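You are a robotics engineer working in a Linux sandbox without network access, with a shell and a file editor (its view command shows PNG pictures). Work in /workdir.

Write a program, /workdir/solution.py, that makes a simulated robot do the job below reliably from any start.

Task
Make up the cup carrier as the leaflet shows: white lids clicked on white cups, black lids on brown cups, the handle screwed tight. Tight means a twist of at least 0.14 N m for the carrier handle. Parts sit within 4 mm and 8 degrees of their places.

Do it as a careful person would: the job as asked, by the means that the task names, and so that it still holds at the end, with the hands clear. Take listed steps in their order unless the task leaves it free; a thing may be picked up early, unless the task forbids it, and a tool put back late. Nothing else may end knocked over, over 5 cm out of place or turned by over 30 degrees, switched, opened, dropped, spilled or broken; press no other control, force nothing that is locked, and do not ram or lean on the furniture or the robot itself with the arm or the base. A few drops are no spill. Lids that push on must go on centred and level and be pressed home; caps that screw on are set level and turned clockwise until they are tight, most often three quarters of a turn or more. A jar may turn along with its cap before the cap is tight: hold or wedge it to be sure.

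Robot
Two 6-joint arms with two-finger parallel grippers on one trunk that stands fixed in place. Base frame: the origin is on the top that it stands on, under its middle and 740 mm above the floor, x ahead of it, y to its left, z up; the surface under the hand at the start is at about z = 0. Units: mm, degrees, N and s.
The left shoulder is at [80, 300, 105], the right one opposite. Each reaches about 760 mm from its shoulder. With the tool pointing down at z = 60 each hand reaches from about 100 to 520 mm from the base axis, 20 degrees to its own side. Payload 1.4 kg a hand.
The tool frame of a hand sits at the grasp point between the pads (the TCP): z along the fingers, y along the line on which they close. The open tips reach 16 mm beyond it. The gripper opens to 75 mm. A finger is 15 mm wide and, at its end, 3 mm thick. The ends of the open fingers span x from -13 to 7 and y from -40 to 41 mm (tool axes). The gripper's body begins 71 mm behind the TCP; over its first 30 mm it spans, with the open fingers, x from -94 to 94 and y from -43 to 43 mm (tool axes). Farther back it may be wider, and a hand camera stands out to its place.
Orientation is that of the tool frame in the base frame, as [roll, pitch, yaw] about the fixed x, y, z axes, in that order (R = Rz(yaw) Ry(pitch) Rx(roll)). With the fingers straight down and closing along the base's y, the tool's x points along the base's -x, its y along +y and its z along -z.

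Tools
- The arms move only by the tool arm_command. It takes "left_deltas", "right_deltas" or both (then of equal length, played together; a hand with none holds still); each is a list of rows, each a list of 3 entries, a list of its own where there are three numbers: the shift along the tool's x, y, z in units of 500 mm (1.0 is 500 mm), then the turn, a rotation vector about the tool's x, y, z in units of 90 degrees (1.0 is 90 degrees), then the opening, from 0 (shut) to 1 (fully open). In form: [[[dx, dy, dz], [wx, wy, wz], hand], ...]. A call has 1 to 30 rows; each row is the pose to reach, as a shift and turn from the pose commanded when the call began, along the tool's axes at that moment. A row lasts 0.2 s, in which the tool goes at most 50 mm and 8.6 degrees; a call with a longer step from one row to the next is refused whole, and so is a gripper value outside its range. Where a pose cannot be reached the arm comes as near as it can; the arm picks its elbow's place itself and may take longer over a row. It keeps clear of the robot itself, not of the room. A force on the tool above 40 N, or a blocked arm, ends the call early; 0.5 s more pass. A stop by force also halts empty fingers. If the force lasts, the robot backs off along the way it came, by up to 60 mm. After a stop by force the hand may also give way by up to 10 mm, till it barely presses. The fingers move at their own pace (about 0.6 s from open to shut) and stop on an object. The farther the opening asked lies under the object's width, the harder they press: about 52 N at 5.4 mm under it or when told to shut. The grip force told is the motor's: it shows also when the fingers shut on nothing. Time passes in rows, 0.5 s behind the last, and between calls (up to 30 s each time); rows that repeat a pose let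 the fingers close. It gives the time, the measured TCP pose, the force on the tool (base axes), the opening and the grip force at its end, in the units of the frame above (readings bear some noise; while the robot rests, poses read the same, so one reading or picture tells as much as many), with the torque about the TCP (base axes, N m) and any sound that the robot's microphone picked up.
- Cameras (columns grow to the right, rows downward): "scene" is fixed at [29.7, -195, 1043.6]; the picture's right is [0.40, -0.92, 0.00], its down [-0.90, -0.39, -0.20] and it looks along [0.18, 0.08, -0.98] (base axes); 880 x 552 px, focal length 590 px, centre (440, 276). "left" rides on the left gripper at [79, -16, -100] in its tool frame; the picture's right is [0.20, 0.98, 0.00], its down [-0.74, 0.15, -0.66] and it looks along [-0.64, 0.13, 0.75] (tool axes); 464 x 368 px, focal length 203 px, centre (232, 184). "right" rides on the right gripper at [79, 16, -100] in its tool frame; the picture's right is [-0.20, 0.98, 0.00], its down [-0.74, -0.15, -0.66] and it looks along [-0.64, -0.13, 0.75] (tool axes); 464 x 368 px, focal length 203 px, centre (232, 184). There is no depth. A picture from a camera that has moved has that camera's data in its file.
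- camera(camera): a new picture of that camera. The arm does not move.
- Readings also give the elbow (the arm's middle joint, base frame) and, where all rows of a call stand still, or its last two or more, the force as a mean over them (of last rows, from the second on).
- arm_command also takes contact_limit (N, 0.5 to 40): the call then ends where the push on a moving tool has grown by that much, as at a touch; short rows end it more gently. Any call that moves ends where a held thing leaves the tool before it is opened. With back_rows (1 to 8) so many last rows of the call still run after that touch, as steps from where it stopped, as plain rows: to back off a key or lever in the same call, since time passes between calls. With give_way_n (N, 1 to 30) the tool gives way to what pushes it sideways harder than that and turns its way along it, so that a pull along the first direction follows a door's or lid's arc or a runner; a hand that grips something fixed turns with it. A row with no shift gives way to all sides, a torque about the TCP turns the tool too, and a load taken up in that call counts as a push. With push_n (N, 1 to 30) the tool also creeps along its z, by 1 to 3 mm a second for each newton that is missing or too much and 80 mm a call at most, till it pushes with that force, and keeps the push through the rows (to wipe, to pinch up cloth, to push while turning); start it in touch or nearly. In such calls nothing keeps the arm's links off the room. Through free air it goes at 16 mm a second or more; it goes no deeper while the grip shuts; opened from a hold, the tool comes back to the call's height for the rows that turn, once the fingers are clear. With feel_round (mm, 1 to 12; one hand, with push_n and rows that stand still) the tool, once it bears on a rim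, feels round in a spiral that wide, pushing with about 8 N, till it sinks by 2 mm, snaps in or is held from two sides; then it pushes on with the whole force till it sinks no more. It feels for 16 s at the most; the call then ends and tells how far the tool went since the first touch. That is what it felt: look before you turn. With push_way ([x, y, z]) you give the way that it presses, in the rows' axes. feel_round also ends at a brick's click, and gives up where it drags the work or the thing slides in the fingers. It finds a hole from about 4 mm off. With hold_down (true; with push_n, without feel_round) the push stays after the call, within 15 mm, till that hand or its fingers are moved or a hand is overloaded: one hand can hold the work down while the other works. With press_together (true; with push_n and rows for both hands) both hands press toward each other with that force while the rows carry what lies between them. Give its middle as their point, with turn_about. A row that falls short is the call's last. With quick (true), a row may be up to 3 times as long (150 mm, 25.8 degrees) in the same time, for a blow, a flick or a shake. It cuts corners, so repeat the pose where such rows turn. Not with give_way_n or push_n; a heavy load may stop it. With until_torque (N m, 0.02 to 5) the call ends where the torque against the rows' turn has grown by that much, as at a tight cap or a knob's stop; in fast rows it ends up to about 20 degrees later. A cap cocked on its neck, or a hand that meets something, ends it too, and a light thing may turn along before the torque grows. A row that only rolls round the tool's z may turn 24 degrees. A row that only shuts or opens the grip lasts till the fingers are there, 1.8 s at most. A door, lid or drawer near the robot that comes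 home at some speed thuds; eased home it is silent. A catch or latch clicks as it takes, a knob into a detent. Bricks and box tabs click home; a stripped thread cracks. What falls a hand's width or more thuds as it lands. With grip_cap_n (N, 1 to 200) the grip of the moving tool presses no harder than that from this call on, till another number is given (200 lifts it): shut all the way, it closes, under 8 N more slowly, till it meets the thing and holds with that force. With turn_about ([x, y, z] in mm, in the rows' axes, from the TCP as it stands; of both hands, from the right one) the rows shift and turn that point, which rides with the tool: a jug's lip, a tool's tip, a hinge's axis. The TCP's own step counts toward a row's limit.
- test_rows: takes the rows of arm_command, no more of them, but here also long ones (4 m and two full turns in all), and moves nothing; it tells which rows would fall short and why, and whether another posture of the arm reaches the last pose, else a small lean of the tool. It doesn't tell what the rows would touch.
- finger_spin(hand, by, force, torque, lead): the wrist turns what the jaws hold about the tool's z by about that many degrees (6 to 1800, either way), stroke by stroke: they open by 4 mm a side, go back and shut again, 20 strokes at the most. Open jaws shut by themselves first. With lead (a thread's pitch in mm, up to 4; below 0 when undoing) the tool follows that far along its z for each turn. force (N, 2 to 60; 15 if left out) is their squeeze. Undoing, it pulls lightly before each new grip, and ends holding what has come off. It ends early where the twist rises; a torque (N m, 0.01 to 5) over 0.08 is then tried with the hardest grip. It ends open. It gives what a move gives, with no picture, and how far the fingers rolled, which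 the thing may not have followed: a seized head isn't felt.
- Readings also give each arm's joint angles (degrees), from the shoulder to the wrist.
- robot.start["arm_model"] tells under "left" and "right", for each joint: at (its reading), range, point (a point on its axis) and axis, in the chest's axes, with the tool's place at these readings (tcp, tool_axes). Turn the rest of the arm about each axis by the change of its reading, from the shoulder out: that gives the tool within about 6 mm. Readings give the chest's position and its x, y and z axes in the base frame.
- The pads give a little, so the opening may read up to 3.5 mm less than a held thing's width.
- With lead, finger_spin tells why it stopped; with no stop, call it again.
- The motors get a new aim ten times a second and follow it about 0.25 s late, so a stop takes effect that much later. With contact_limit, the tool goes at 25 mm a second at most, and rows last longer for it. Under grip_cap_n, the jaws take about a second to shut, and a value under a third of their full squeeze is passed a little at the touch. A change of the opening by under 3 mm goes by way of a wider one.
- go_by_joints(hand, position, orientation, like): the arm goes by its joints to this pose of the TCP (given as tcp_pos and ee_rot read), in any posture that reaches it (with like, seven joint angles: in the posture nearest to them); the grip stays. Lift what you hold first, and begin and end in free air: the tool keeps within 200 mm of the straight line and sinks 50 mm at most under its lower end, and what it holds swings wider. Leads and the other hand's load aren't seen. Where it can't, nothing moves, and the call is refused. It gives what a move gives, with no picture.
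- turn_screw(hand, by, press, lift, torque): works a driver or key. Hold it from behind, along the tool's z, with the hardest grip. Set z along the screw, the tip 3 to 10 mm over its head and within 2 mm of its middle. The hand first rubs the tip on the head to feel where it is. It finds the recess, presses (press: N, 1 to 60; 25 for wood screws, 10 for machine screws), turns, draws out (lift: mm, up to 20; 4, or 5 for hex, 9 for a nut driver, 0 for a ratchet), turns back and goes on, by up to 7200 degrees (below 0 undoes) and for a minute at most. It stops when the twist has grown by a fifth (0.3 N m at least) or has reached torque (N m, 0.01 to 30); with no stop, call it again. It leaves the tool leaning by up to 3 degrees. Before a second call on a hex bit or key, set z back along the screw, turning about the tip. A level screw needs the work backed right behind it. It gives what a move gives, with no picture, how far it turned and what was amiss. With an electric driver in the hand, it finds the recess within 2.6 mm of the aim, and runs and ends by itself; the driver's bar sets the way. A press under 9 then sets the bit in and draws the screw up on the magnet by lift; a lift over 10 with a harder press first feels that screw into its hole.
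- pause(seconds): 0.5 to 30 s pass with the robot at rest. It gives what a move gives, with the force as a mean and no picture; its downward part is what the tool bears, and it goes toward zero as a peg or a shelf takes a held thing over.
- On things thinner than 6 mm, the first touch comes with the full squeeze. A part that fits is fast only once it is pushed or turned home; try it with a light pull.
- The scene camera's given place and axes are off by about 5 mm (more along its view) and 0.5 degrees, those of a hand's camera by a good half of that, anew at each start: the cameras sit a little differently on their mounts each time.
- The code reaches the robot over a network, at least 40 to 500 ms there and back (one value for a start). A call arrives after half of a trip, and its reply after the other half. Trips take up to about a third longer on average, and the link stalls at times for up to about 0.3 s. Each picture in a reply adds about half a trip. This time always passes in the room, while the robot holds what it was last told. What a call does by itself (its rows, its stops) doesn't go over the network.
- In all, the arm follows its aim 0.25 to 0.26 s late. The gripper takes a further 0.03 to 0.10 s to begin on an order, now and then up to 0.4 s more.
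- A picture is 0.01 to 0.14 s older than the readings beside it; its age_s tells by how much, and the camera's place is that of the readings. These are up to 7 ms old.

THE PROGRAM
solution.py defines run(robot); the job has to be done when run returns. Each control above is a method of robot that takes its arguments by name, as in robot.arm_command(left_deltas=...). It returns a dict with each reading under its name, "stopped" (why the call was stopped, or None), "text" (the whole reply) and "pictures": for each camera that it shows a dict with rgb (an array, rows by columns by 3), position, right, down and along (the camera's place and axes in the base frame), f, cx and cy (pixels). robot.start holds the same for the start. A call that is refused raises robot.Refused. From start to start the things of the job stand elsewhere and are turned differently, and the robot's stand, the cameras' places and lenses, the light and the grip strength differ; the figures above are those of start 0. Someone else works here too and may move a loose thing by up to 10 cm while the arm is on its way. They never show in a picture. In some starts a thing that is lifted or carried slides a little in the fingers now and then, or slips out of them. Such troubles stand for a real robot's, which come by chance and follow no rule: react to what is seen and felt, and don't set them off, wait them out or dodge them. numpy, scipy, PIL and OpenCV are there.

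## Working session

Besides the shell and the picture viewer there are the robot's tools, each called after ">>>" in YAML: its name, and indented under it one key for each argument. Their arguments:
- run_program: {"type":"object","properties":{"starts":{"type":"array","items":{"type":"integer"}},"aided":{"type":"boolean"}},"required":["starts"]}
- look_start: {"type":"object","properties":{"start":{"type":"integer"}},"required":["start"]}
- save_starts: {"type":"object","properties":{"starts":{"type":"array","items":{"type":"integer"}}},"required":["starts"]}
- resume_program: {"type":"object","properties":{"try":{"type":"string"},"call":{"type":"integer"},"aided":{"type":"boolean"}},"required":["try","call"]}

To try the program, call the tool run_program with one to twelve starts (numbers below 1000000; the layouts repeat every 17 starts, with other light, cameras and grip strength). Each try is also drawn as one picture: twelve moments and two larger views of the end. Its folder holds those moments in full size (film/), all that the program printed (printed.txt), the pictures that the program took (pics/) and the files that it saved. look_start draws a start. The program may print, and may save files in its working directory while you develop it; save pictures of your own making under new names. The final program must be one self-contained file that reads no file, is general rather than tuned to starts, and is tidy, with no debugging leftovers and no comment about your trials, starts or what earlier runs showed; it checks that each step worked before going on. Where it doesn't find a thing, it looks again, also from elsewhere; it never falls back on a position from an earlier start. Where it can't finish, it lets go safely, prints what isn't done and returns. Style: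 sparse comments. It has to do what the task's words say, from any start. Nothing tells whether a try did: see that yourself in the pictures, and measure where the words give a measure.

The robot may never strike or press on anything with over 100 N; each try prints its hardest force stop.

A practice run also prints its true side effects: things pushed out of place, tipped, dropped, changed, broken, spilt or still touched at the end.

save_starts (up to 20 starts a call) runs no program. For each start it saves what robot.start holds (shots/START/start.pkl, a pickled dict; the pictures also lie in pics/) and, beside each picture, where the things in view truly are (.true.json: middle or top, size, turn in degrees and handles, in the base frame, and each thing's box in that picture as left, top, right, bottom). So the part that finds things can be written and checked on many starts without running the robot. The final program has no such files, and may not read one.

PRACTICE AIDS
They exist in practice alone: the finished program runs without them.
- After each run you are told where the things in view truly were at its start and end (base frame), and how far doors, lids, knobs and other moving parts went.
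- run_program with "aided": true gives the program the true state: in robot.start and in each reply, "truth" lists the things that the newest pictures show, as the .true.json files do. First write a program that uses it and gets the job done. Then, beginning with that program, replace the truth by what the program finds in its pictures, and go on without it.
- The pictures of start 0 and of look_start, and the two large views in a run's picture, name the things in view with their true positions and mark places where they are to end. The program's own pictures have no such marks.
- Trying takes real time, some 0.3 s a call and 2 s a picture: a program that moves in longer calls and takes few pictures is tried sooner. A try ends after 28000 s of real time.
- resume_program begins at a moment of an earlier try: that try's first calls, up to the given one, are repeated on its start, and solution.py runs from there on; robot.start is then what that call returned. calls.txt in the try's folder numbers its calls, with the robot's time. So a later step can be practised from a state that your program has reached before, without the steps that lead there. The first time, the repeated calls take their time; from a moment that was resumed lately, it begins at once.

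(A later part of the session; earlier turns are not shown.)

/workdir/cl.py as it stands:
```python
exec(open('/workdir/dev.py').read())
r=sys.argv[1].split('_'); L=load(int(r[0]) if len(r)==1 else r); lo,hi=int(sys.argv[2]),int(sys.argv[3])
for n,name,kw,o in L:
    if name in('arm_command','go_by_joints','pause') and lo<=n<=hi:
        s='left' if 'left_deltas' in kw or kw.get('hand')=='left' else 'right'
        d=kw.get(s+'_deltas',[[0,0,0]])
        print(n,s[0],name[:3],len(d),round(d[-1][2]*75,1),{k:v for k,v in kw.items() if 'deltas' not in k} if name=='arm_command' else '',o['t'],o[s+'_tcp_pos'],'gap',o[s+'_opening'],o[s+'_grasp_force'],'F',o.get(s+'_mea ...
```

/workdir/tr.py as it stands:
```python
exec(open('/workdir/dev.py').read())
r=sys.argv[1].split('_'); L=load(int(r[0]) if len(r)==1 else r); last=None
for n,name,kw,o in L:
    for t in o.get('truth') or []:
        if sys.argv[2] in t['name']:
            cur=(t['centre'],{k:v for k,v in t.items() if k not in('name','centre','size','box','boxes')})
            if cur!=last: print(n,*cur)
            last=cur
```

>>> run_program:
  starts: [4,6,11,13,3,8,9,10,12,14,15,16]
  aided: true

```text
start 4: the program ran to its end; ended at 1059 s after 536 calls; force stops 0; side effects: none; picture: runs/018_start4/film.png
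truly, at the start (base frame, mm): cup carrier middle [340.0, -162.0, 24.0], turned -144.0 degrees; tasting cup middle [228.0, -320.0, 29.0], turned 11.0 degrees; tasting cup middle [294.0, 67.0, 29.0], turned -9.0 degrees; tasting cup middle [210.0, 117.0, 29.0], turned 95.0 degrees; tasting cup middle [133.0, -99.0, 29.0], turned -81.0 degrees; sip lid middle [473.0, -248.0, 9.0], turned -162.0 degrees; sip lid middle [754.0, -467.0, 9.0], turned -129.0 degrees; sip lid middle [525.0, -396.0, 9.0], turned 168.0 degrees; sip lid middle [281.0, -396.0, 9.0], turned 154.0 degrees; carrier handle middle [696.0, -303.0, 55.0], turned -58.0 degrees; peg block middle [662.0, -327.0, 13.0], turned -37.0 degrees; leaflet middle [523.0, 57.0, 133.0], turned -45.0 degrees
truly, at the end (base frame, mm): cup carrier middle [347.0, -160.0, 24.0], turned -151.0 degrees; tasting cup middle [364.0, -103.0, 35.0], turned 79.0 degrees; tasting cup middle [292.0, -144.0, 35.0], turned -1.0 degrees; tasting cup middle [332.0, -216.0, 35.0], turned 21.0 degrees; tasting cup middle [405.0, -175.0, 35.0], turned -149.0 degrees; sip lid middle [332.0, -216.0, 67.0], turned -162.0 degrees; sip lid middle [292.0, -144.0, 67.0], turned -128.0 degrees; sip lid middle [364.0, -103.0, 67.0], turned -120.0 degrees; sip lid middle [405.0, -175.0, 67.0], turned 170.0 degrees; carrier handle middle [347.0, -160.0, 94.0], turned -52.0 degrees; leaflet middle [523.0, 57.0, 133.0], turned -45.0 degrees
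Not done: []
cpu 43

start 6: the program ran to its end; ended at 1106 s after 591 calls; force stops 0; side effects: none; picture: runs/018_start6/film.png
truly, at the start (base frame, mm): cup carrier middle [283.0, -290.0, 24.0], turned 79.0 degrees; tasting cup middle [351.0, -100.0, 29.0], turned -27.0 degrees; tasting cup middle [235.0, -12.0, 29.0], turned -173.0 degrees; tasting cup middle [221.0, -126.0, 29.0], turned -40.0 degrees; tasting cup middle [127.0, 35.0, 29.0], turned 170.0 degrees; sip lid middle [436.0, -155.0, 9.0], turned 172.0 degrees; sip lid middle [491.0, -243.0, 9.0], turned 62.0 degrees; sip lid middle [548.0, -501.0, 9.0], turned 44.0 degrees; sip lid middle [443.0, -416.0, 9.0], turned 141.0 degrees; carrier handle middle [579.0, -567.0, 9.0], turned -9.0 degrees; peg block middle [619.0, -428.0, 13.0], turned -45.0 degrees; leaflet middle [539.0, 70.0, 133.0], turned -51.0 degrees
truly, at the end (base frame, mm): cup carrier middle [318.0, -251.0, 24.0], turned 76.0 degrees; tasting cup middle [348.0, -301.0, 35.0], turned -91.0 degrees; tasting cup middle [369.0, -222.0, 35.0], turned 158.0 degrees; tasting cup middle [289.0, -201.0, 35.0], turned -83.0 degrees; tasting cup middle [268.0, -281.0, 35.0], turned 47.0 degrees; sip lid middle [289.0, -201.0, 67.0], turned -178.0 degrees; sip lid middle [268.0, -281.0, 67.0], turned 136.0 degrees; sip lid middle [348.0, -301.0, 67.0], turned 77.0 degrees; sip lid middle [369.0, -222.0, 67.0], turned 170.0 degrees; carrier handle middle [318.0, -251.0, 94.0], turned 117.0 degrees; leaflet middle [539.0, 70.0, 133.0], turned -51.0 degrees; peg block middle [619.0, -428.0, 13.0], turned -45.0 degrees
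Looking again: the right arm stopped: out of reach
Not done: []
cpu 59

start 11: the program crashed; ended at 928 s after 489 calls; force stops 0; side effects: none; picture: runs/018_start11/film.png
truly, at the start (base frame, mm): cup carrier middle [323.0, -219.0, 24.0], turned -44.0 degrees; tasting cup middle [148.0, -188.0, 29.0], turned -177.0 degrees; tasting cup middle [428.0, -123.0, 29.0], turned 133.0 degrees; tasting cup middle [183.0, -80.0, 29.0], turned -40.0 degrees; tasting cup middle [266.0, 72.0, 29.0], turned 61.0 degrees; sip lid middle [551.0, -251.0, 9.0], turned 55.0 degrees; sip lid middle [420.0, -345.0, 9.0], turned -7.0 degrees; sip lid middle [428.0, -464.0, 9.0], turned -175.0 degrees; sip lid middle [489.0, -313.0, 9.0], turned -47.0 degrees; carrier handle middle [412.0, -356.0, 22.0], turned 9.0 degrees; leaflet middle [586.0, -36.0, 133.0], turned -52.0 degrees
truly, at the end (base frame, mm): cup carrier middle [323.0, -219.0, 24.0], turned -44.0 degrees; tasting cup middle [381.0, -218.0, 35.0], turned -148.0 degrees; tasting cup middle [325.0, -277.0, 35.0], turned 124.0 degrees; tasting cup middle [265.0, -220.0, 35.0], turned -102.0 degrees; tasting cup middle [322.0, -161.0, 35.0], turned 4.0 degrees; sip lid middle [381.0, -218.0, 67.0], turned 36.0 degrees; sip lid middle [325.0, -277.0, 67.0], turned -20.0 degrees; sip lid middle [265.0, -220.0, 67.0], turned -109.0 degrees; sip lid middle [322.0, -161.0, 67.0], turned -68.0 degrees; carrier handle middle [361.0, -463.0, 19.0], turned -158.0 degrees; peg block middle [583.0, -463.0, 13.0], turned -45.0 degrees
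Looking again: a cup is not where it was
Looking again: a handle is not where it was
Looking again: the fingers missed the handle
Looking again: a handle is missing
Looking again: a handle is not where it was
Looking again: a handle is not where it was
Looking again: a handle is not where it was
cpu 124
Traceback (most recent call last):
  File "solution.py", line 1842, in run
    _run(_Rec(robot))
    ~~~~^^^^^^^^^^^^^
  File "solution.py", line 1775, in run
    print("Not done:", [shape.name for _, shape, _ in job.open_places()])
                        ^^^^^^^^^^
AttributeError: 'str' object has no attribute 'name'

start 13: the program ran to its end; ended at 922 s after 565 calls; force stops 0; side effects: none; picture: runs/018_start13/film.png
truly, at the start (base frame, mm): cup carrier middle [308.0, -259.0, 24.0], turned -18.0 degrees; tasting cup middle [164.0, -94.0, 29.0], turned -164.0 degrees; tasting cup middle [222.0, 5.0, 29.0], turned -48.0 degrees; tasting cup middle [270.0, 107.0, 29.0], turned 70.0 degrees; tasting cup middle [151.0, 94.0, 29.0], turned 136.0 degrees; sip lid middle [452.0, -102.0, 9.0], turned -17.0 degrees; sip lid middle [529.0, -165.0, 9.0], turned -12.0 degrees; sip lid middle [588.0, -296.0, 9.0], turned 158.0 degrees; sip lid middle [534.0, -455.0, 9.0], turned -127.0 degrees; carrier handle middle [695.0, -419.0, 55.0], turned -55.0 degrees; leaflet middle [533.0, 94.0, 133.0], turned -52.0 degrees; peg block middle [619.0, -428.0, 13.0], turned -45.0 degrees
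truly, at the end (base frame, mm): cup carrier middle [308.0, -254.0, 24.0], turned -20.0 degrees; tasting cup middle [257.0, -279.0, 35.0], turned 113.0 degrees; tasting cup middle [333.0, -307.0, 35.0], turned -169.0 degrees; tasting cup middle [362.0, -230.0, 35.0], turned 2.0 degrees; tasting cup middle [284.0, -202.0, 35.0], turned 78.0 degrees; sip lid middle [257.0, -279.0, 67.0], turned 2.0 degrees; sip lid middle [284.0, -202.0, 67.0], turned 10.0 degrees; sip lid middle [362.0, -230.0, 67.0], turned -179.0 degrees; sip lid middle [333.0, -307.0, 67.0], turned -116.0 degrees; carrier handle middle [308.0, -254.0, 94.0], turned 163.0 degrees; leaflet middle [533.0, 94.0, 133.0], turned -52.0 degrees; peg block middle [619.0, -428.0, 13.0], turned -45.0 degrees
Looking again: the right arm stopped: stopped in row 2 (right hand): the held thing left the tool; the commanded pose is now the measured one
Not done: []
cpu 43

start 3: the program ran to its end; ended at 1088 s after 582 calls; force stops 0; side effects: none; picture: runs/018_start3/film.png
truly, at the start (base frame, mm): cup carrier middle [472.0, -232.0, 24.0], turned -39.0 degrees; tasting cup middle [376.0, -112.0, 29.0], turned -37.0 degrees; tasting cup middle [274.0, -96.0, 29.0], turned 94.0 degrees; tasting cup middle [281.0, 49.0, 29.0], turned 6.0 degrees; tasting cup middle [125.0, -26.0, 29.0], turned 159.0 degrees; sip lid middle [249.0, -429.0, 9.0], turned 146.0 degrees; sip lid middle [680.0, -574.0, 9.0], turned -43.0 degrees; sip lid middle [599.0, -370.0, 9.0], turned 100.0 degrees; sip lid middle [266.0, -285.0, 9.0], turned 107.0 degrees; carrier handle middle [641.0, -339.0, 55.0], turned -145.0 degrees; leaflet middle [562.0, 16.0, 133.0], turned -43.0 degrees
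truly, at the end (base frame, mm): cup carrier middle [476.0, -235.0, 24.0], turned -40.0 degrees; tasting cup middle [535.0, -229.0, 35.0], turned -23.0 degrees; tasting cup middle [470.0, -177.0, 35.0], turned 55.0 degrees; tasting cup middle [419.0, -239.0, 35.0], turned -39.0 degrees; tasting cup middle [480.0, -292.0, 35.0], turned 126.0 degrees; sip lid middle [419.0, -239.0, 67.0], turned -161.0 degrees; sip lid middle [480.0, -292.0, 67.0], turned -20.0 degrees; sip lid middle [535.0, -229.0, 67.0], turned 70.0 degrees; sip lid middle [470.0, -177.0, 67.0], turned 146.0 degrees; carrier handle middle [476.0, -235.0, 94.0], turned -151.0 degrees; leaflet middle [562.0, 16.0, 133.0], turned -43.0 degrees
Not done: []
cpu 47

start 8: the program ran to its end; ended at 916 s after 517 calls; force stops 0; side effects: none; picture: runs/018_start8/film.png
truly, at the start (base frame, mm): cup carrier middle [369.0, -173.0, 24.0], turned 166.0 degrees; tasting cup middle [225.0, -347.0, 29.0], turned 160.0 degrees; tasting cup middle [141.0, -200.0, 29.0], turned -63.0 degrees; tasting cup middle [220.0, 16.0, 29.0], turned -176.0 degrees; tasting cup middle [133.0, -54.0, 29.0], turned 47.0 degrees; sip lid middle [527.0, -252.0, 9.0], turned -30.0 degrees; sip lid middle [344.0, -480.0, 9.0], turned 89.0 degrees; sip lid middle [453.0, -601.0, 9.0], turned -43.0 degrees; sip lid middle [503.0, -368.0, 9.0], turned -70.0 degrees; carrier handle middle [437.0, -488.0, 55.0], turned 50.0 degrees; leaflet middle [545.0, 8.0, 133.0], turned -38.0 degrees; peg block middle [583.0, -463.0, 13.0], turned -45.0 degrees
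truly, at the end (base frame, mm): cup carrier middle [371.0, -169.0, 24.0], turned 164.0 degrees; tasting cup middle [422.0, -142.0, 35.0], turned -103.0 degrees; tasting cup middle [398.0, -220.0, 35.0], turned -26.0 degrees; tasting cup middle [321.0, -197.0, 35.0], turned 141.0 degrees; tasting cup middle [343.0, -118.0, 35.0], turned 9.0 degrees; sip lid middle [321.0, -197.0, 67.0], turned -32.0 degrees; sip lid middle [398.0, -220.0, 67.0], turned 114.0 degrees; sip lid middle [422.0, -142.0, 67.0], turned 1.0 degrees; sip lid middle [343.0, -118.0, 67.0], turned -74.0 degrees; carrier handle middle [371.0, -169.0, 94.0], turned 133.0 degrees; peg block middle [583.0, -463.0, 13.0], turned -45.0 degrees; leaflet middle [545.0, 8.0, 133.0], turned -38.0 degrees
Looking again: the right arm stopped: stopped in row 6 (right hand): the held thing left the tool; the commanded pose is now the measured one
Not done: []
cpu 43

start 9: the program ran to its end; ended at 972 s after 581 calls; force stops 0; side effects: none; picture: runs/018_start9/film.png
truly, at the start (base frame, mm): cup carrier middle [299.0, -174.0, 24.0], turned -152.0 degrees; tasting cup middle [158.0, -93.0, 29.0], turned 104.0 degrees; tasting cup middle [306.0, 36.0, 29.0], turned 19.0 degrees; tasting cup middle [203.0, 131.0, 29.0], turned -80.0 degrees; tasting cup middle [148.0, 23.0, 29.0], turned 115.0 degrees; sip lid middle [481.0, -131.0, 9.0], turned -28.0 degrees; sip lid middle [558.0, -223.0, 9.0], turned 128.0 degrees; sip lid middle [396.0, -9.0, 9.0], turned -122.0 degrees; sip lid middle [413.0, -482.0, 9.0], turned -28.0 degrees; carrier handle middle [487.0, -274.0, 55.0], turned -54.0 degrees; peg block middle [548.0, -357.0, 13.0], turned -45.0 degrees; leaflet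 middle [527.0, 72.0, 133.0], turned -45.0 degrees
truly, at the end (base frame, mm): cup carrier middle [301.0, -174.0, 24.0], turned -154.0 degrees; tasting cup middle [321.0, -118.0, 35.0], turned 34.0 degrees; tasting cup middle [247.0, -154.0, 35.0], turned 41.0 degrees; tasting cup middle [282.0, -229.0, 35.0], turned -136.0 degrees; tasting cup middle [357.0, -192.0, 35.0], turned 32.0 degrees; sip lid middle [321.0, -118.0, 67.0], turned 64.0 degrees; sip lid middle [247.0, -154.0, 67.0], turned -174.0 degrees; sip lid middle [282.0, -229.0, 67.0], turned -139.0 degrees; sip lid middle [357.0, -192.0, 67.0], turned -12.0 degrees; carrier handle middle [301.0, -174.0, 94.0], turned -47.0 degrees; peg block middle [548.0, -357.0, 13.0], turned -45.0 degrees; leaflet middle [527.0, 72.0, 133.0], turned -45.0 degrees
Looking again: the right arm stopped: stopped in row 8 (right hand): the held thing left the tool; the commanded pose is now the measured one
Looking again: a lid is not where it was
Looking again: a lid is not where it was
Not done: []
cpu 56

start 10: the program ran to its end; ended at 1091 s after 545 calls; force stops 0; side effects: none; picture: runs/018_start10/film.png
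truly, at the start (base frame, mm): cup carrier middle [252.0, -192.0, 24.0], turned 152.0 degrees; tasting cup middle [312.0, -39.0, 29.0], turned 132.0 degrees; tasting cup middle [231.0, 27.0, 29.0], turned 135.0 degrees; tasting cup middle [403.0, 132.0, 29.0], turned 95.0 degrees; tasting cup middle [163.0, 95.0, 29.0], turned 49.0 degrees; sip lid middle [603.0, -301.0, 9.0], turned 65.0 degrees; sip lid middle [608.0, -550.0, 9.0], turned -12.0 degrees; sip lid middle [518.0, -375.0, 9.0], turned 143.0 degrees; sip lid middle [429.0, -243.0, 9.0], turned 40.0 degrees; carrier handle middle [484.0, -288.0, 55.0], turned 65.0 degrees; peg block middle [619.0, -428.0, 13.0], turned -45.0 degrees; leaflet middle [658.0, -55.0, 133.0], turned -44.0 degrees
truly, at the end (base frame, mm): cup carrier middle [251.0, -194.0, 24.0], turned 151.0 degrees; tasting cup middle [195.0, -209.0, 35.0], turned 77.0 degrees; tasting cup middle [267.0, -250.0, 35.0], turned 91.0 degrees; tasting cup middle [307.0, -179.0, 35.0], turned 112.0 degrees; tasting cup middle [236.0, -138.0, 35.0], turned -30.0 degrees; sip lid middle [307.0, -179.0, 67.0], turned 35.0 degrees; sip lid middle [236.0, -138.0, 67.0], turned 38.0 degrees; sip lid middle [195.0, -209.0, 67.0], turned 158.0 degrees; sip lid middle [267.0, -250.0, 67.0], turned -32.0 degrees; carrier handle middle [251.0, -194.0, 94.0], turned 134.0 degrees; peg block middle [619.0, -428.0, 13.0], turned -45.0 degrees
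Looking again: a cup is not where it was
Not done: []
cpu 45

start 12: the program crashed; ended at 1 s after 1 calls; force stops 0; side effects: none; picture: runs/018_start12/film.png
truly, at the start (base frame, mm): cup carrier middle [376.0, -158.0, 24.0], turned -145.0 degrees; tasting cup middle [142.0, -171.0, 29.0], turned -42.0 degrees; tasting cup middle [202.0, -65.0, 29.0], turned -137.0 degrees; tasting cup middle [160.0, 25.0, 29.0], turned -111.0 degrees; tasting cup middle [87.0, -92.0, 29.0], turned -6.0 degrees; sip lid middle [490.0, -299.0, 9.0], turned 129.0 degrees; sip lid middle [203.0, -399.0, 9.0], turned -130.0 degrees; sip lid middle [220.0, -264.0, 9.0], turned -25.0 degrees; sip lid middle [612.0, -186.0, 9.0], turned -141.0 degrees; carrier handle middle [386.0, -335.0, 55.0], turned -143.0 degrees; peg block middle [548.0, -428.0, 13.0], turned -45.0 degrees; leaflet middle [458.0, 94.0, 133.0], turned -44.0 degrees
truly, at the end (base frame, mm): cup carrier middle [376.0, -158.0, 24.0], turned -145.0 degrees; tasting cup middle [142.0, -171.0, 29.0], turned -42.0 degrees; tasting cup middle [202.0, -65.0, 29.0], turned -137.0 degrees; tasting cup middle [160.0, 25.0, 29.0], turned -111.0 degrees; tasting cup middle [87.0, -92.0, 29.0], turned -6.0 degrees; sip lid middle [490.0, -299.0, 9.0], turned 129.0 degrees; sip lid middle [203.0, -399.0, 9.0], turned -130.0 degrees; sip lid middle [220.0, -264.0, 9.0], turned -25.0 degrees; sip lid middle [612.0, -186.0, 9.0], turned -141.0 degrees; carrier handle middle [386.0, -335.0, 55.0], turned -143.0 degrees; peg block middle [548.0, -428.0, 13.0], turned -45.0 degrees; leaflet middle [458.0, 94.0, 133.0], turned -44.0 degrees
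cpu 1
Traceback (most recent call last):
  File "solution.py", line 1842, in run
    _run(_Rec(robot))
    ~~~~^^^^^^^^^^^^^
  File "solution.py", line 1774, in run
    job.do()
    ~~~~~~^^
  File "solution.py", line 1745, in do
    self.get_clear(arm)
    ~~~~~~~~~~~~~~^^^^^
  File "solution.py", line 1340, in get_clear
    arm.glide(shifted(arm.pose, -unit(out) * np.clip(norm(out) - 180, 0, 110)))
    ~~~~~~~~~^^^^^^^^^^^^^^^^^^^^^^^^^^^^^^^^^^^^^^^^^^^^^^^^^^^^^^^^^^^^^^^^^^
  File "solution.py", line 1066, in glide
    raise Setback(f"the {self.side} arm cannot reach that far")
<run_path>.Setback: the left arm cannot reach that far

start 14: the program ran to its end; ended at 835 s after 482 calls; force stops 0; side effects: none; picture: runs/018_start14/film.png
truly, at the start (base frame, mm): cup carrier middle [346.0, -191.0, 24.0], turned -45.0 degrees; tasting cup middle [479.0, -90.0, 29.0], turned 82.0 degrees; tasting cup middle [263.0, -51.0, 29.0], turned -127.0 degrees; tasting cup middle [181.0, -250.0, 29.0], turned 9.0 degrees; tasting cup middle [114.0, -18.0, 29.0], turned 11.0 degrees; sip lid middle [555.0, -239.0, 9.0], turned 2.0 degrees; sip lid middle [426.0, -482.0, 9.0], turned 131.0 degrees; sip lid middle [576.0, -533.0, 9.0], turned 155.0 degrees; sip lid middle [689.0, -346.0, 9.0], turned 177.0 degrees; carrier handle middle [517.0, -319.0, 55.0], turned -8.0 degrees; leaflet middle [556.0, 60.0, 133.0], turned -44.0 degrees
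truly, at the end (base frame, mm): cup carrier middle [345.0, -190.0, 24.0], turned -46.0 degrees; tasting cup middle [287.0, -189.0, 35.0], turned 79.0 degrees; tasting cup middle [347.0, -132.0, 35.0], turned 169.0 degrees; tasting cup middle [404.0, -192.0, 35.0], turned 41.0 degrees; tasting cup middle [345.0, -249.0, 35.0], turned -19.0 degrees; sip lid middle [404.0, -192.0, 67.0], turned -33.0 degrees; sip lid middle [347.0, -132.0, 67.0], turned 157.0 degrees; sip lid middle [287.0, -189.0, 67.0], turned -166.0 degrees; sip lid middle [345.0, -249.0, 67.0], turned -177.0 degrees; carrier handle middle [345.0, -190.0, 94.0], turned 34.0 degrees; leaflet middle [556.0, 60.0, 133.0], turned -44.0 degrees; peg block middle [619.0, -428.0, 13.0], turned -45.0 degrees
Not done: []
cpu 38

start 15: the program ran to its end; ended at 900 s after 550 calls; force stops 0; side effects: none; picture: runs/018_start15/film.png
truly, at the start (base frame, mm): cup carrier middle [435.0, -201.0, 24.0], turned -140.0 degrees; tasting cup middle [274.0, -249.0, 29.0], turned 138.0 degrees; tasting cup middle [303.0, -106.0, 29.0], turned -12.0 degrees; tasting cup middle [261.0, 45.0, 29.0], turned 115.0 degrees; tasting cup middle [154.0, -171.0, 29.0], turned 9.0 degrees; sip lid middle [576.0, -288.0, 9.0], turned 128.0 degrees; sip lid middle [314.0, -344.0, 9.0], turned -133.0 degrees; sip lid middle [533.0, -476.0, 9.0], turned 34.0 degrees; sip lid middle [659.0, -330.0, 9.0], turned 143.0 degrees; carrier handle middle [452.0, -433.0, 55.0], turned 3.0 degrees; leaflet middle [532.0, 82.0, 133.0], turned -46.0 degrees
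truly, at the end (base frame, mm): cup carrier middle [437.0, -201.0, 24.0], turned -141.0 degrees; tasting cup middle [432.0, -259.0, 35.0], turned 126.0 degrees; tasting cup middle [442.0, -144.0, 35.0], turned 88.0 degrees; tasting cup middle [378.0, -196.0, 35.0], turned 0.0 degrees; sip lid middle [442.0, -144.0, 67.0], turned 112.0 degrees; sip lid middle [495.0, -207.0, 67.0], turned -100.0 degrees; sip lid middle [432.0, -259.0, 67.0], turned 90.0 degrees; sip lid middle [378.0, -196.0, 67.0], turned 141.0 degrees; carrier handle middle [437.0, -201.0, 94.0], turned 35.0 degrees; leaflet middle [532.0, 82.0, 133.0], turned -46.0 degrees; peg block middle [619.0, -428.0, 13.0], turned -45.0 degrees
Not done: []
cpu 45

start 16: the program ran to its end; ended at 854 s after 515 calls; force stops 0; side effects: none; picture: runs/018_start16/film.png
truly, at the start (base frame, mm): cup carrier middle [361.0, -179.0, 24.0], turned 134.0 degrees; tasting cup middle [282.0, -321.0, 29.0], turned -30.0 degrees; tasting cup middle [124.0, -60.0, 29.0], turned 153.0 degrees; tasting cup middle [279.0, 32.0, 29.0], turned -131.0 degrees; tasting cup middle [167.0, -225.0, 29.0], turned -38.0 degrees; sip lid middle [493.0, -115.0, 9.0], turned 131.0 degrees; sip lid middle [347.0, -374.0, 9.0], turned 125.0 degrees; sip lid middle [438.0, -445.0, 9.0], turned -111.0 degrees; sip lid middle [570.0, -248.0, 9.0], turned 0.0 degrees; carrier handle middle [665.0, -491.0, 55.0], turned -87.0 degrees; peg block middle [619.0, -428.0, 13.0], turned -45.0 degrees; leaflet middle [533.0, 85.0, 133.0], turned -50.0 degrees
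truly, at the end (base frame, mm): cup carrier middle [371.0, -177.0, 24.0], turned 127.0 degrees; tasting cup middle [428.0, -186.0, 35.0], turned -25.0 degrees; tasting cup middle [378.0, -120.0, 35.0], turned 73.0 degrees; tasting cup middle [314.0, -169.0, 35.0], turned -153.0 degrees; tasting cup middle [363.0, -235.0, 35.0], turned -40.0 degrees; sip lid middle [428.0, -186.0, 67.0], turned 86.0 degrees; sip lid middle [378.0, -120.0, 67.0], turned 162.0 degrees; sip lid middle [314.0, -169.0, 67.0], turned -107.0 degrees; sip lid middle [363.0, -235.0, 67.0], turned -27.0 degrees; carrier handle middle [371.0, -177.0, 94.0], turned -49.0 degrees; leaflet middle [533.0, 85.0, 133.0], turned -50.0 degrees; peg block middle [619.0, -428.0, 13.0], turned -45.0 degrees
Not done: []
cpu 38
```

```bash
cd /workdir; cat nt.sh; python3 tr.py 018_start6 "cup carrier" | head -60; W=200 ./nt.sh 018 6 "PICK|SETBACK|stroke|!!|on stud"
```

```text
#!/bin/bash
# nt.sh RUN START [pattern]
f=$(printf "/workdir/runs/%03d_start%s/notes.txt" $1 $2); echo "== $1 $2"; grep -E "${3:-PICK|SETBACK|forget|DRAG|!! (stopped :|.*reach|heard : [^s])|stud|refused}" $f | cut -c1-${W:-170}
== 018 6Traceback (most recent call last):
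  File "/workdir/tr.py", line 2, in <module>
    r=sys.argv[1].split('_'); L=load(int(r[0]) if len(r)==1 else r); last=None
                                ~~~~^^^^^^^^^^^^^^^^^^^^^^^^^^^^^^^
  File "<string>", line 6, in load
IndexError: list index out of range
./nt.sh: line 3: printf: 018: invalid octal number
grep: /workdir/runs/001_start6/notes.txt: No such file or directory
```

View /workdir/runs/018_start11/film.png

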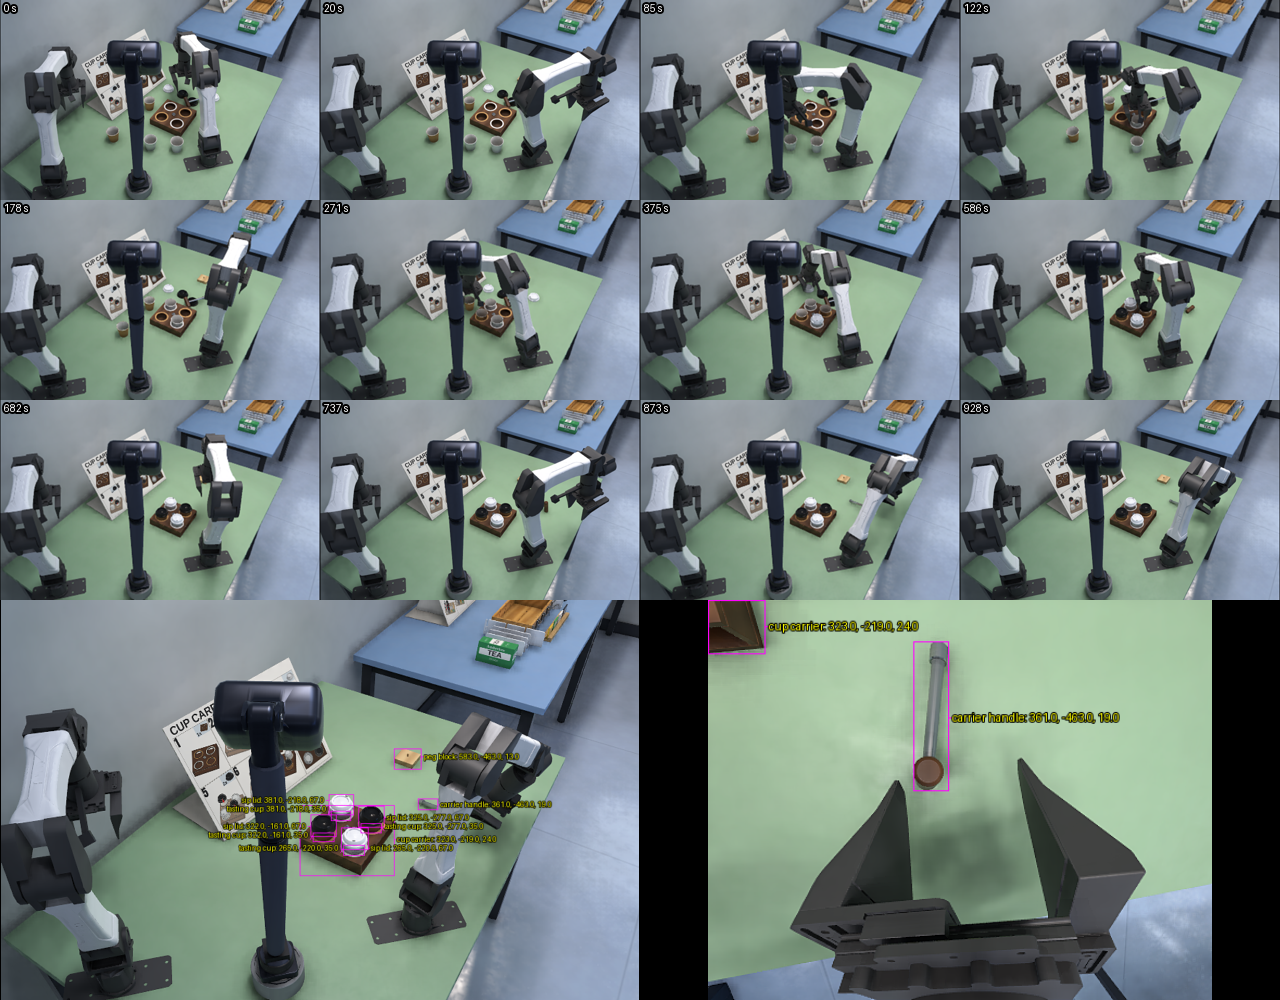

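```bash
cd /workdir; W=220 ./nt.sh 18 11 "PICK|SETBACK|stroke|!!|on stud|handle|closed|in hand"; python3 tr.py 18_11 "carrier handle" | head -60
```

```text
== 18 11
[23]   found [('cup', 0, 0.87), ('handle', 88, 0.26)] [261.1  75.6  32. ]
[23]   found [('handle', 88, 0.55), ('handle', 0, 0.17)] [ 411.1 -307.4   10.4]
[27] PICK right cup white [184.8 -78.9   0. ] 0.04 w 54.0 lean 10.03 -5.21
[48]   closed 48.4 4.9
[50]   in hand [ 0.6  0.3 -0.2] [ 0.8 -1.1 -0.3] 48.4
[67] PICK right cup white [ 150.5 -186.8    0.1] 0.07 w 54.0 lean 10.07 -7.65
[76]   closed 47.9 5.7
[78]   in hand [-1.  -0.2 -1.6] [-0.1 -0.8  0.6] 47.9
[93] PICK right cup tan [266.2  73.6  -0.1] 0.05 w 54.0 lean 20.02 -7.48
[97] SETBACK [('cup', 'gone', -1)]
[114] PICK right cup tan [286.5  26.7  -0. ] 0.02 w 54.0 lean 20.01 -7.44
[128]   closed 50.3 2.8
[130]   in hand [ 2.  -0.2 -1.3] [-0.2 -0.8 -0.3] 50.0
[147] PICK right cup tan [ 429.9 -120.1    0. ] 0.2 w 54.0 lean 20.19 -7.78
[156]   closed 47.1 6.1
[158]   in hand [ 1.5 -0.1 -4.2] [-0.5 -2.  -0.7] 43.8
[179] PICK right lid white [ 431.7 -461.6   -0.1] 0.25 w 60 lean 15.22 -7.63
[195]   closed 59.8 16.9
[197]   in hand [ 0.2 -0.  -0.1] [0.2 0.2 0. ] 59.8
[212]   !! heard : snap
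[217] PICK right lid white [ 553.5 -247.1    0. ] 0.21 w 60 lean 25.2 -8.95
[228]   closed 60.2 15.6
[230]   in hand [-0.3 -0.  -0.3] [-0.4 -0.1 -0.1] 60.2
[241]   !! heard : snap
[246] PICK right lid black [ 492.1 -309.7   -0.1] 0.07 w 60 lean 9.94 -8.23
[258]   closed 60.0 15.9
[260]   in hand [-0.2  0.   0.4] [ 0.3 -0.6  0. ] 60.0
[275]   !! heard : snap
[280] PICK right handle brown [ 424.1 -407.5   21.4] 90.19 w 10 lean 15.0 -36.65
[294]   closed 9.0 58.9
[296]   in hand [-0.1 -0.1 -0.9] [ 0.3 -0.3  0.4] 9.0
[312] SETBACK [('handle', 'missed', 1)]
[329] PICK right lid black [ 423.8 -342.9   -0.1] 0.04 w 60 lean 9.97 -8.33
[340]   closed 59.7 16.9
[342]   in hand [ 0.5 -0.1 -0. ] [-0.2 -0.5 -0.2] 59.7
[354]   !! heard : snap
[359] PICK right handle brown [ 407.1 -448.1    7. ] 85.77 w 10 lean 25.0 -22.65
[375]   closed 0.1 45.5
[376] SETBACK []
[394]   forget handle [ 409.8 -452.7    3. ]
[422] SETBACK []
[439]   found [('handle', 88, 0.57), ('handle', 0, 0.11)] [ 336.  -494.5   10.4]
[439] PICK right handle brown [ 379.4 -407.4   49.8] 110.0 w 56 lean 35.0 -21.76
[445] SETBACK [('handle', 'gone', -3)]
[461] PICK right handle brown [ 380.2 -408.4   50. ] 110.94 w 56 lean 35.94 -22.38
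[467] SETBACK [('handle', 'gone', -2)]
[483] PICK right handle brown [ 403.1 -422.9   18.4] 91.96 w 56 lean 29.41 -16.01
[489] SETBACK [('handle', 'gone', -1)]
0 [412.0, -356.0, 22.0] {'yaw': 9.0, 'tilt': 90, 'foot_top_z': [0.0, 44.0]}
293 [411.0, -356.0, 22.0] {'yaw': 9.0, 'tilt': 90, 'foot_top_z': [0.0, 44.0]}
295 [411.0, -356.0, 70.0] {'yaw': 9.0, 'tilt': 90, 'foot_top_z': [48.0, 91.0]}
297 [406.0, -354.0, 108.0] {'yaw': 10.0, 'tilt': 92, 'foot_top_z': [84.0, 133.0]}
298 [346.0, -467.0, 109.0] {'yaw': 111.0, 'tilt': 92, 'foot_top_z': [86.0, 132.0]}
299 [352.0, -478.0, 109.0] {'yaw': 120.0, 'tilt': 93, 'foot_top_z': [86.0, 133.0]}
300 [356.0, -481.0, 71.0] {'yaw': 119.0, 'tilt': 90, 'foot_top_z': [48.0, 93.0]}
301 [356.0, -481.0, 70.0] {'yaw': 119.0, 'tilt': 90, 'foot_top_z': [48.0, 93.0]}
302 [356.0, -482.0, 55.0] {'yaw': 119.0, 'tilt': 90, 'foot_top_z': [32.0, 77.0]}
304 [356.0, -481.0, 28.0] {'yaw': 119.0, 'tilt': 90, 'foot_top_z': [6.0, 50.0]}
306 [356.0, -482.0, 24.0] {'yaw': 119.0, 'tilt': 90, 'foot_top_z': [2.0, 46.0]}
307 [356.0, -483.0, 21.0] {'yaw': 119.0, 'tilt': 90, 'foot_top_z': [-1.0, 43.0]}
308 [356.0, -482.0, 21.0] {'yaw': 119.0, 'tilt': 90, 'foot_top_z': [-1.0, 43.0]}
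309 [359.0, -485.0, 9.0] {'yaw': 122.0, 'tilt': 88, 'foot_top_z': [-3.0, 20.0]}
370 [360.0, -485.0, 9.0] {'yaw': 121.0, 'tilt': 88, 'foot_top_z': [-3.0, 20.0]}
372 [361.0, -484.0, 9.0] {'yaw': 121.0, 'tilt': 88, 'foot_top_z': [-3.0, 20.0]}
373 [362.0, -485.0, 9.0] {'yaw': 121.0, 'tilt': 88, 'foot_top_z': [-3.0, 20.0]}
374 [363.0, -485.0, 9.0] {'yaw': 121.0, 'tilt': 88, 'foot_top_z': [-3.0, 20.0]}
375 [369.0, -487.0, 9.0] {'yaw': 131.0, 'tilt': 88, 'foot_top_z': [-3.0, 20.0]}
376 [361.0, -462.0, 19.0] {'yaw': -143.0, 'tilt': 77, 'foot_top_z': [-21.0, 59.0]}
377 [361.0, -462.0, 19.0] {'yaw': -148.0, 'tilt': 77, 'foot_top_z': [-21.0, 59.0]}
378 [361.0, -463.0, 19.0] {'yaw': -158.0, 'tilt': 77, 'foot_top_z': [-21.0, 59.0]}
```

```bash
cd /workdir; python3 tr.py 18_6 "cup carrier" | head -40; W=200 ./nt.sh 18 6 "PICK|SETBACK|stroke|!!|on stud"
```

```text
0 [283.0, -290.0, 24.0] {'yaw': 79.0, 'tilt': 0, 'foot_top_z': [0.0, 48.0]}
31 [318.0, -252.0, 24.0] {'yaw': 79.0, 'tilt': 0, 'foot_top_z': [0.0, 48.0]}
367 [316.0, -252.0, 24.0] {'yaw': 78.0, 'tilt': 0, 'foot_top_z': [0.0, 48.0]}
405 [317.0, -252.0, 24.0] {'yaw': 78.0, 'tilt': 0, 'foot_top_z': [0.0, 48.0]}
419 [317.0, -251.0, 24.0] {'yaw': 78.0, 'tilt': 0, 'foot_top_z': [0.0, 48.0]}
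433 [317.0, -252.0, 24.0] {'yaw': 78.0, 'tilt': 0, 'foot_top_z': [0.0, 48.0]}
460 [318.0, -252.0, 24.0] {'yaw': 78.0, 'tilt': 0, 'foot_top_z': [0.0, 48.0]}
562 [318.0, -252.0, 24.0] {'yaw': 77.0, 'tilt': 0, 'foot_top_z': [0.0, 48.0]}
580 [318.0, -251.0, 24.0] {'yaw': 76.0, 'tilt': 0, 'foot_top_z': [0.0, 48.0]}
== 18 6
[26] PICK right cup white [ 217.3 -123.     0.1] 0.05 w 54.0 lean 10.05 -5.58
[72] PICK right cup white [347.9 -96.5   0.1] 0.01 w 54.0 lean 15.01 -5.56
[102] PICK right cup tan [231.1  -8.4  -0.1] 0.05 w 54.0 lean 9.99 -7.06
[139] PICK right cup tan [123.8  38.6  -0.1] 0.1 w 54.0 lean 10.07 -9.14
[175] PICK right lid white [ 432.7 -152.2   -0. ] 0.13 w 60 lean 10.13 -8.63
[200]   !! heard : snap
[205] PICK right lid white [ 548.8 -501.4    0.4] 0.11 w 60 lean 24.89 -9.06
[228]   !! heard : snap
[234] PICK right lid black [ 440.1 -412.4   -0.4] 0.11 w 60 lean 9.95 -6.94
[263]   !! heard : snap
[270] PICK right lid black [ 488.1 -239.1   -0.2] 0.06 w 60 lean 14.95 -8.74
[297]   !! heard : snap
[302] PICK right handle brown [ 582.1 -509.     2.5] 86.66 w 20 lean 35.0 -35.32
[333] PICK right handle brown [ 387.6 -433.7    4.6] 86.78 w 56 lean 26.8 -16.6
[366]   on stud [-0.3 -0.2  1. ] 0.15 [ 0.4 -0.5 -0. ]
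[368]   !! right hand out of reach, approached as far as the arm can : row 3 (row 3: the arm would meet the robot's body; short by 2.0 mm and 3.0 degrees)
[369]   !! right hand out of reach, approached as far as the arm can : row 1 (row 1: the arm would meet the robot's body; short by 16.0 mm and 4.0 degrees)
[370]   !! right hand out of reach, approached as far as the arm can : row 1 (row 1: the arm would meet the robot's body; short by 16.0 mm and 4.0 degrees)
[371]   !! right hand out of reach, approached as far as the arm can : row 1 (row 1: the arm would meet the robot's body; short by 18.0 mm and 4.0 degrees)
[372]   !! right hand out of reach, approached as far as the arm can : row 1 (row 1: the arm would meet the robot's body; short by 17.0 mm and 4.0 degrees)
[373]   !! right hand out of reach, approached as far as the arm can : row 1 (row 1: the arm would meet the robot's body; short by 18.0 mm and 4.0 degrees)
[373]   stroke 84.0 -0.08 [ 50   0 -10  50  10   0] [ 0.1 -1.1 10.2] [-5.5  0.  37.5]
[374]   !! right hand out of reach, approached as far as the arm can : row 1 (row 1: the arm would meet the robot's body; short by 17.0 mm and 4.0 degrees)
[377]   !! right hand out of reach, approached as far as the arm can : row 1 (row 1: the arm would meet the robot's body; short by 12.0 mm and 2.0 degrees)
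[377] SETBACK []
[420]   stroke 180.0 0.01 [60 30 30 70 30 40 60 40] [-0.  -0.1  8.2] [ 0.7  0.5 40.1]
[448]   stroke 180.0 0.01 [60 80 30 30 50 10 40 40] [-0.4  0.8  7.7] [-0.1  3.6 40.5]
[470]   stroke 180.0 0.04 [50 30 50 50 60 20 20 70] [-1.1  0.6  7.3] [-0.3  2.  40. ]
[497]   stroke 180.0 0.01 [50 50 10 60 50 40 30 40] [-1.5  0.2  7.7] [-0.4  2.  39.2]
[520]   stroke 180.0 0.02 [40 70 10 70 70 30 70 50] [-0.3  0.6  8.7] [-0.5  2.2 38.9]
[565]   stroke 180.0 0.19 [ 40  30  40 140 230 200 220 210] [-0.8 -0.2 11. ] [-1.6  3.4 38.2]
[583]   stroke 6 0.41 [ 40 140 230 200 220 210 260 460] [ 0.2 -0.7 12.8] [ 0.   0.3 37.7]
```

```bash
cd /workdir; cat ov.py; python3 cl.py 18_11 359 377; K=.45 python3 ov.py 18_11 6 309-376
```

```text
import sys
exec(open('/workdir/dev.py').read())
r=sys.argv[1].split('_'); d=rundir(int(r[0]) if len(r)==1 else r)
fs=sorted(glob.glob(d+'/ov*.jpg'));ns=[int(f[-8:-4]) for f in fs]
if len(sys.argv)==2: print(ns);sys.exit()
k=float(os.environ.get('K',.6));pick=[]
for a in sys.argv[2:]:
    if '-' in a: lo,hi=map(int,a.split('-'));pick+=[n for n in ns if lo<=n<=hi]
    else: pick.append(min(ns,key=lambda n:abs(n-int(a))))
ims=[]
for n in pick:
    im=cv2.imread(fs[ns.index(n)])[...,::-1]
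    if im.shape[0]==736: im=im[:540][::-1,::-1]
    ims.append(label(cv2.resize(np.ascontiguousarray(im),None,fx=k,fy=k,interpolation=cv2.INTER_AREA),n))
sheet(ims,max(1,int(1700/(928*k))))
360 r arm 5 34.0 {} 602.9 [317.3, -277.5, 139.7] gap 33.8 0.0 F [0.0, -0.01, -0.36] -0.01  
361 r arm 28 34.0 {} 609.1 [346.7, -391.4, 112.0] gap 33.8 0.2 F [0.6, -0.6, 1.4] 0.04  
362 r arm 18 34.0 {} 613.3 [332.3, -478.8, 106.2] gap 33.8 0.1 F [-0.18, 0.01, 0.55] 0.01  
363 r arm 5 34.0 {} 614.9 [333.9, -481.5, 75.1] gap 33.8 0.0 F [0.03, 0.76, 0.63] 0.0  
365 r arm 7 34.0 {} 617.2 [340.2, -493.9, 53.6] gap 33.8 0.0 F [-0.61, 0.99, -0.26] -0.03  
367 r arm 6 34.0 {} 619.3 [339.5, -492.1, 31.6] gap 33.8 0.1 F [-0.55, -0.08, 2.45] -0.01  
369 r arm 4 34.0 {} 621.0 [340.7, -491.3, 31.4] gap 34.0 0.2 F [-1.37, -0.06, 5.66] -0.01  
370 r arm 4 34.0 {} 622.4 [341.2, -491.3, 31.0] gap 34.0 0.0 F [-1.83, -0.08, 7.7] 0.03  
371 r arm 4 34.0 {} 623.8 [341.9, -491.1, 30.5] gap 34.1 0.2 F [-3.03, 0.07, 9.69] 0.0  
372 r arm 4 34.0 {} 625.2 [342.4, -491.2, 30.3] gap 33.9 0.1 F [-2.99, -0.02, 10.22] 0.02  
373 r arm 4 34.0 {} 626.6 [343.1, -491.3, 30.1] gap 33.9 0.6 F [-3.08, -0.46, 12.07] 0.03  
374 r arm 5 34.0 {} 628.3 [343.6, -491.2, 30.0] gap 33.9 0.4 F [-2.43, -0.09, 12.5] 0.02  
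375 r arm 2 0.0 {'grip_cap_n': 200} 629.5 [346.4, -491.8, 29.7] gap 0.1 45.5 F [-2.46, 0.62, 12.18] -0.02  
376 r arm 2 75.0 {'grip_cap_n': 200} 630.9 [349.3, -494.0, 22.0] gap 74.6 0.2 F [-0.2, -0.27, 9.55] 0.03  
377 r arm 9 75.0 {} 633.4 [347.0, -494.1, 51.8] gap 74.7 0.0 F [-0.34, -0.13, -0.95] 0.02  
```

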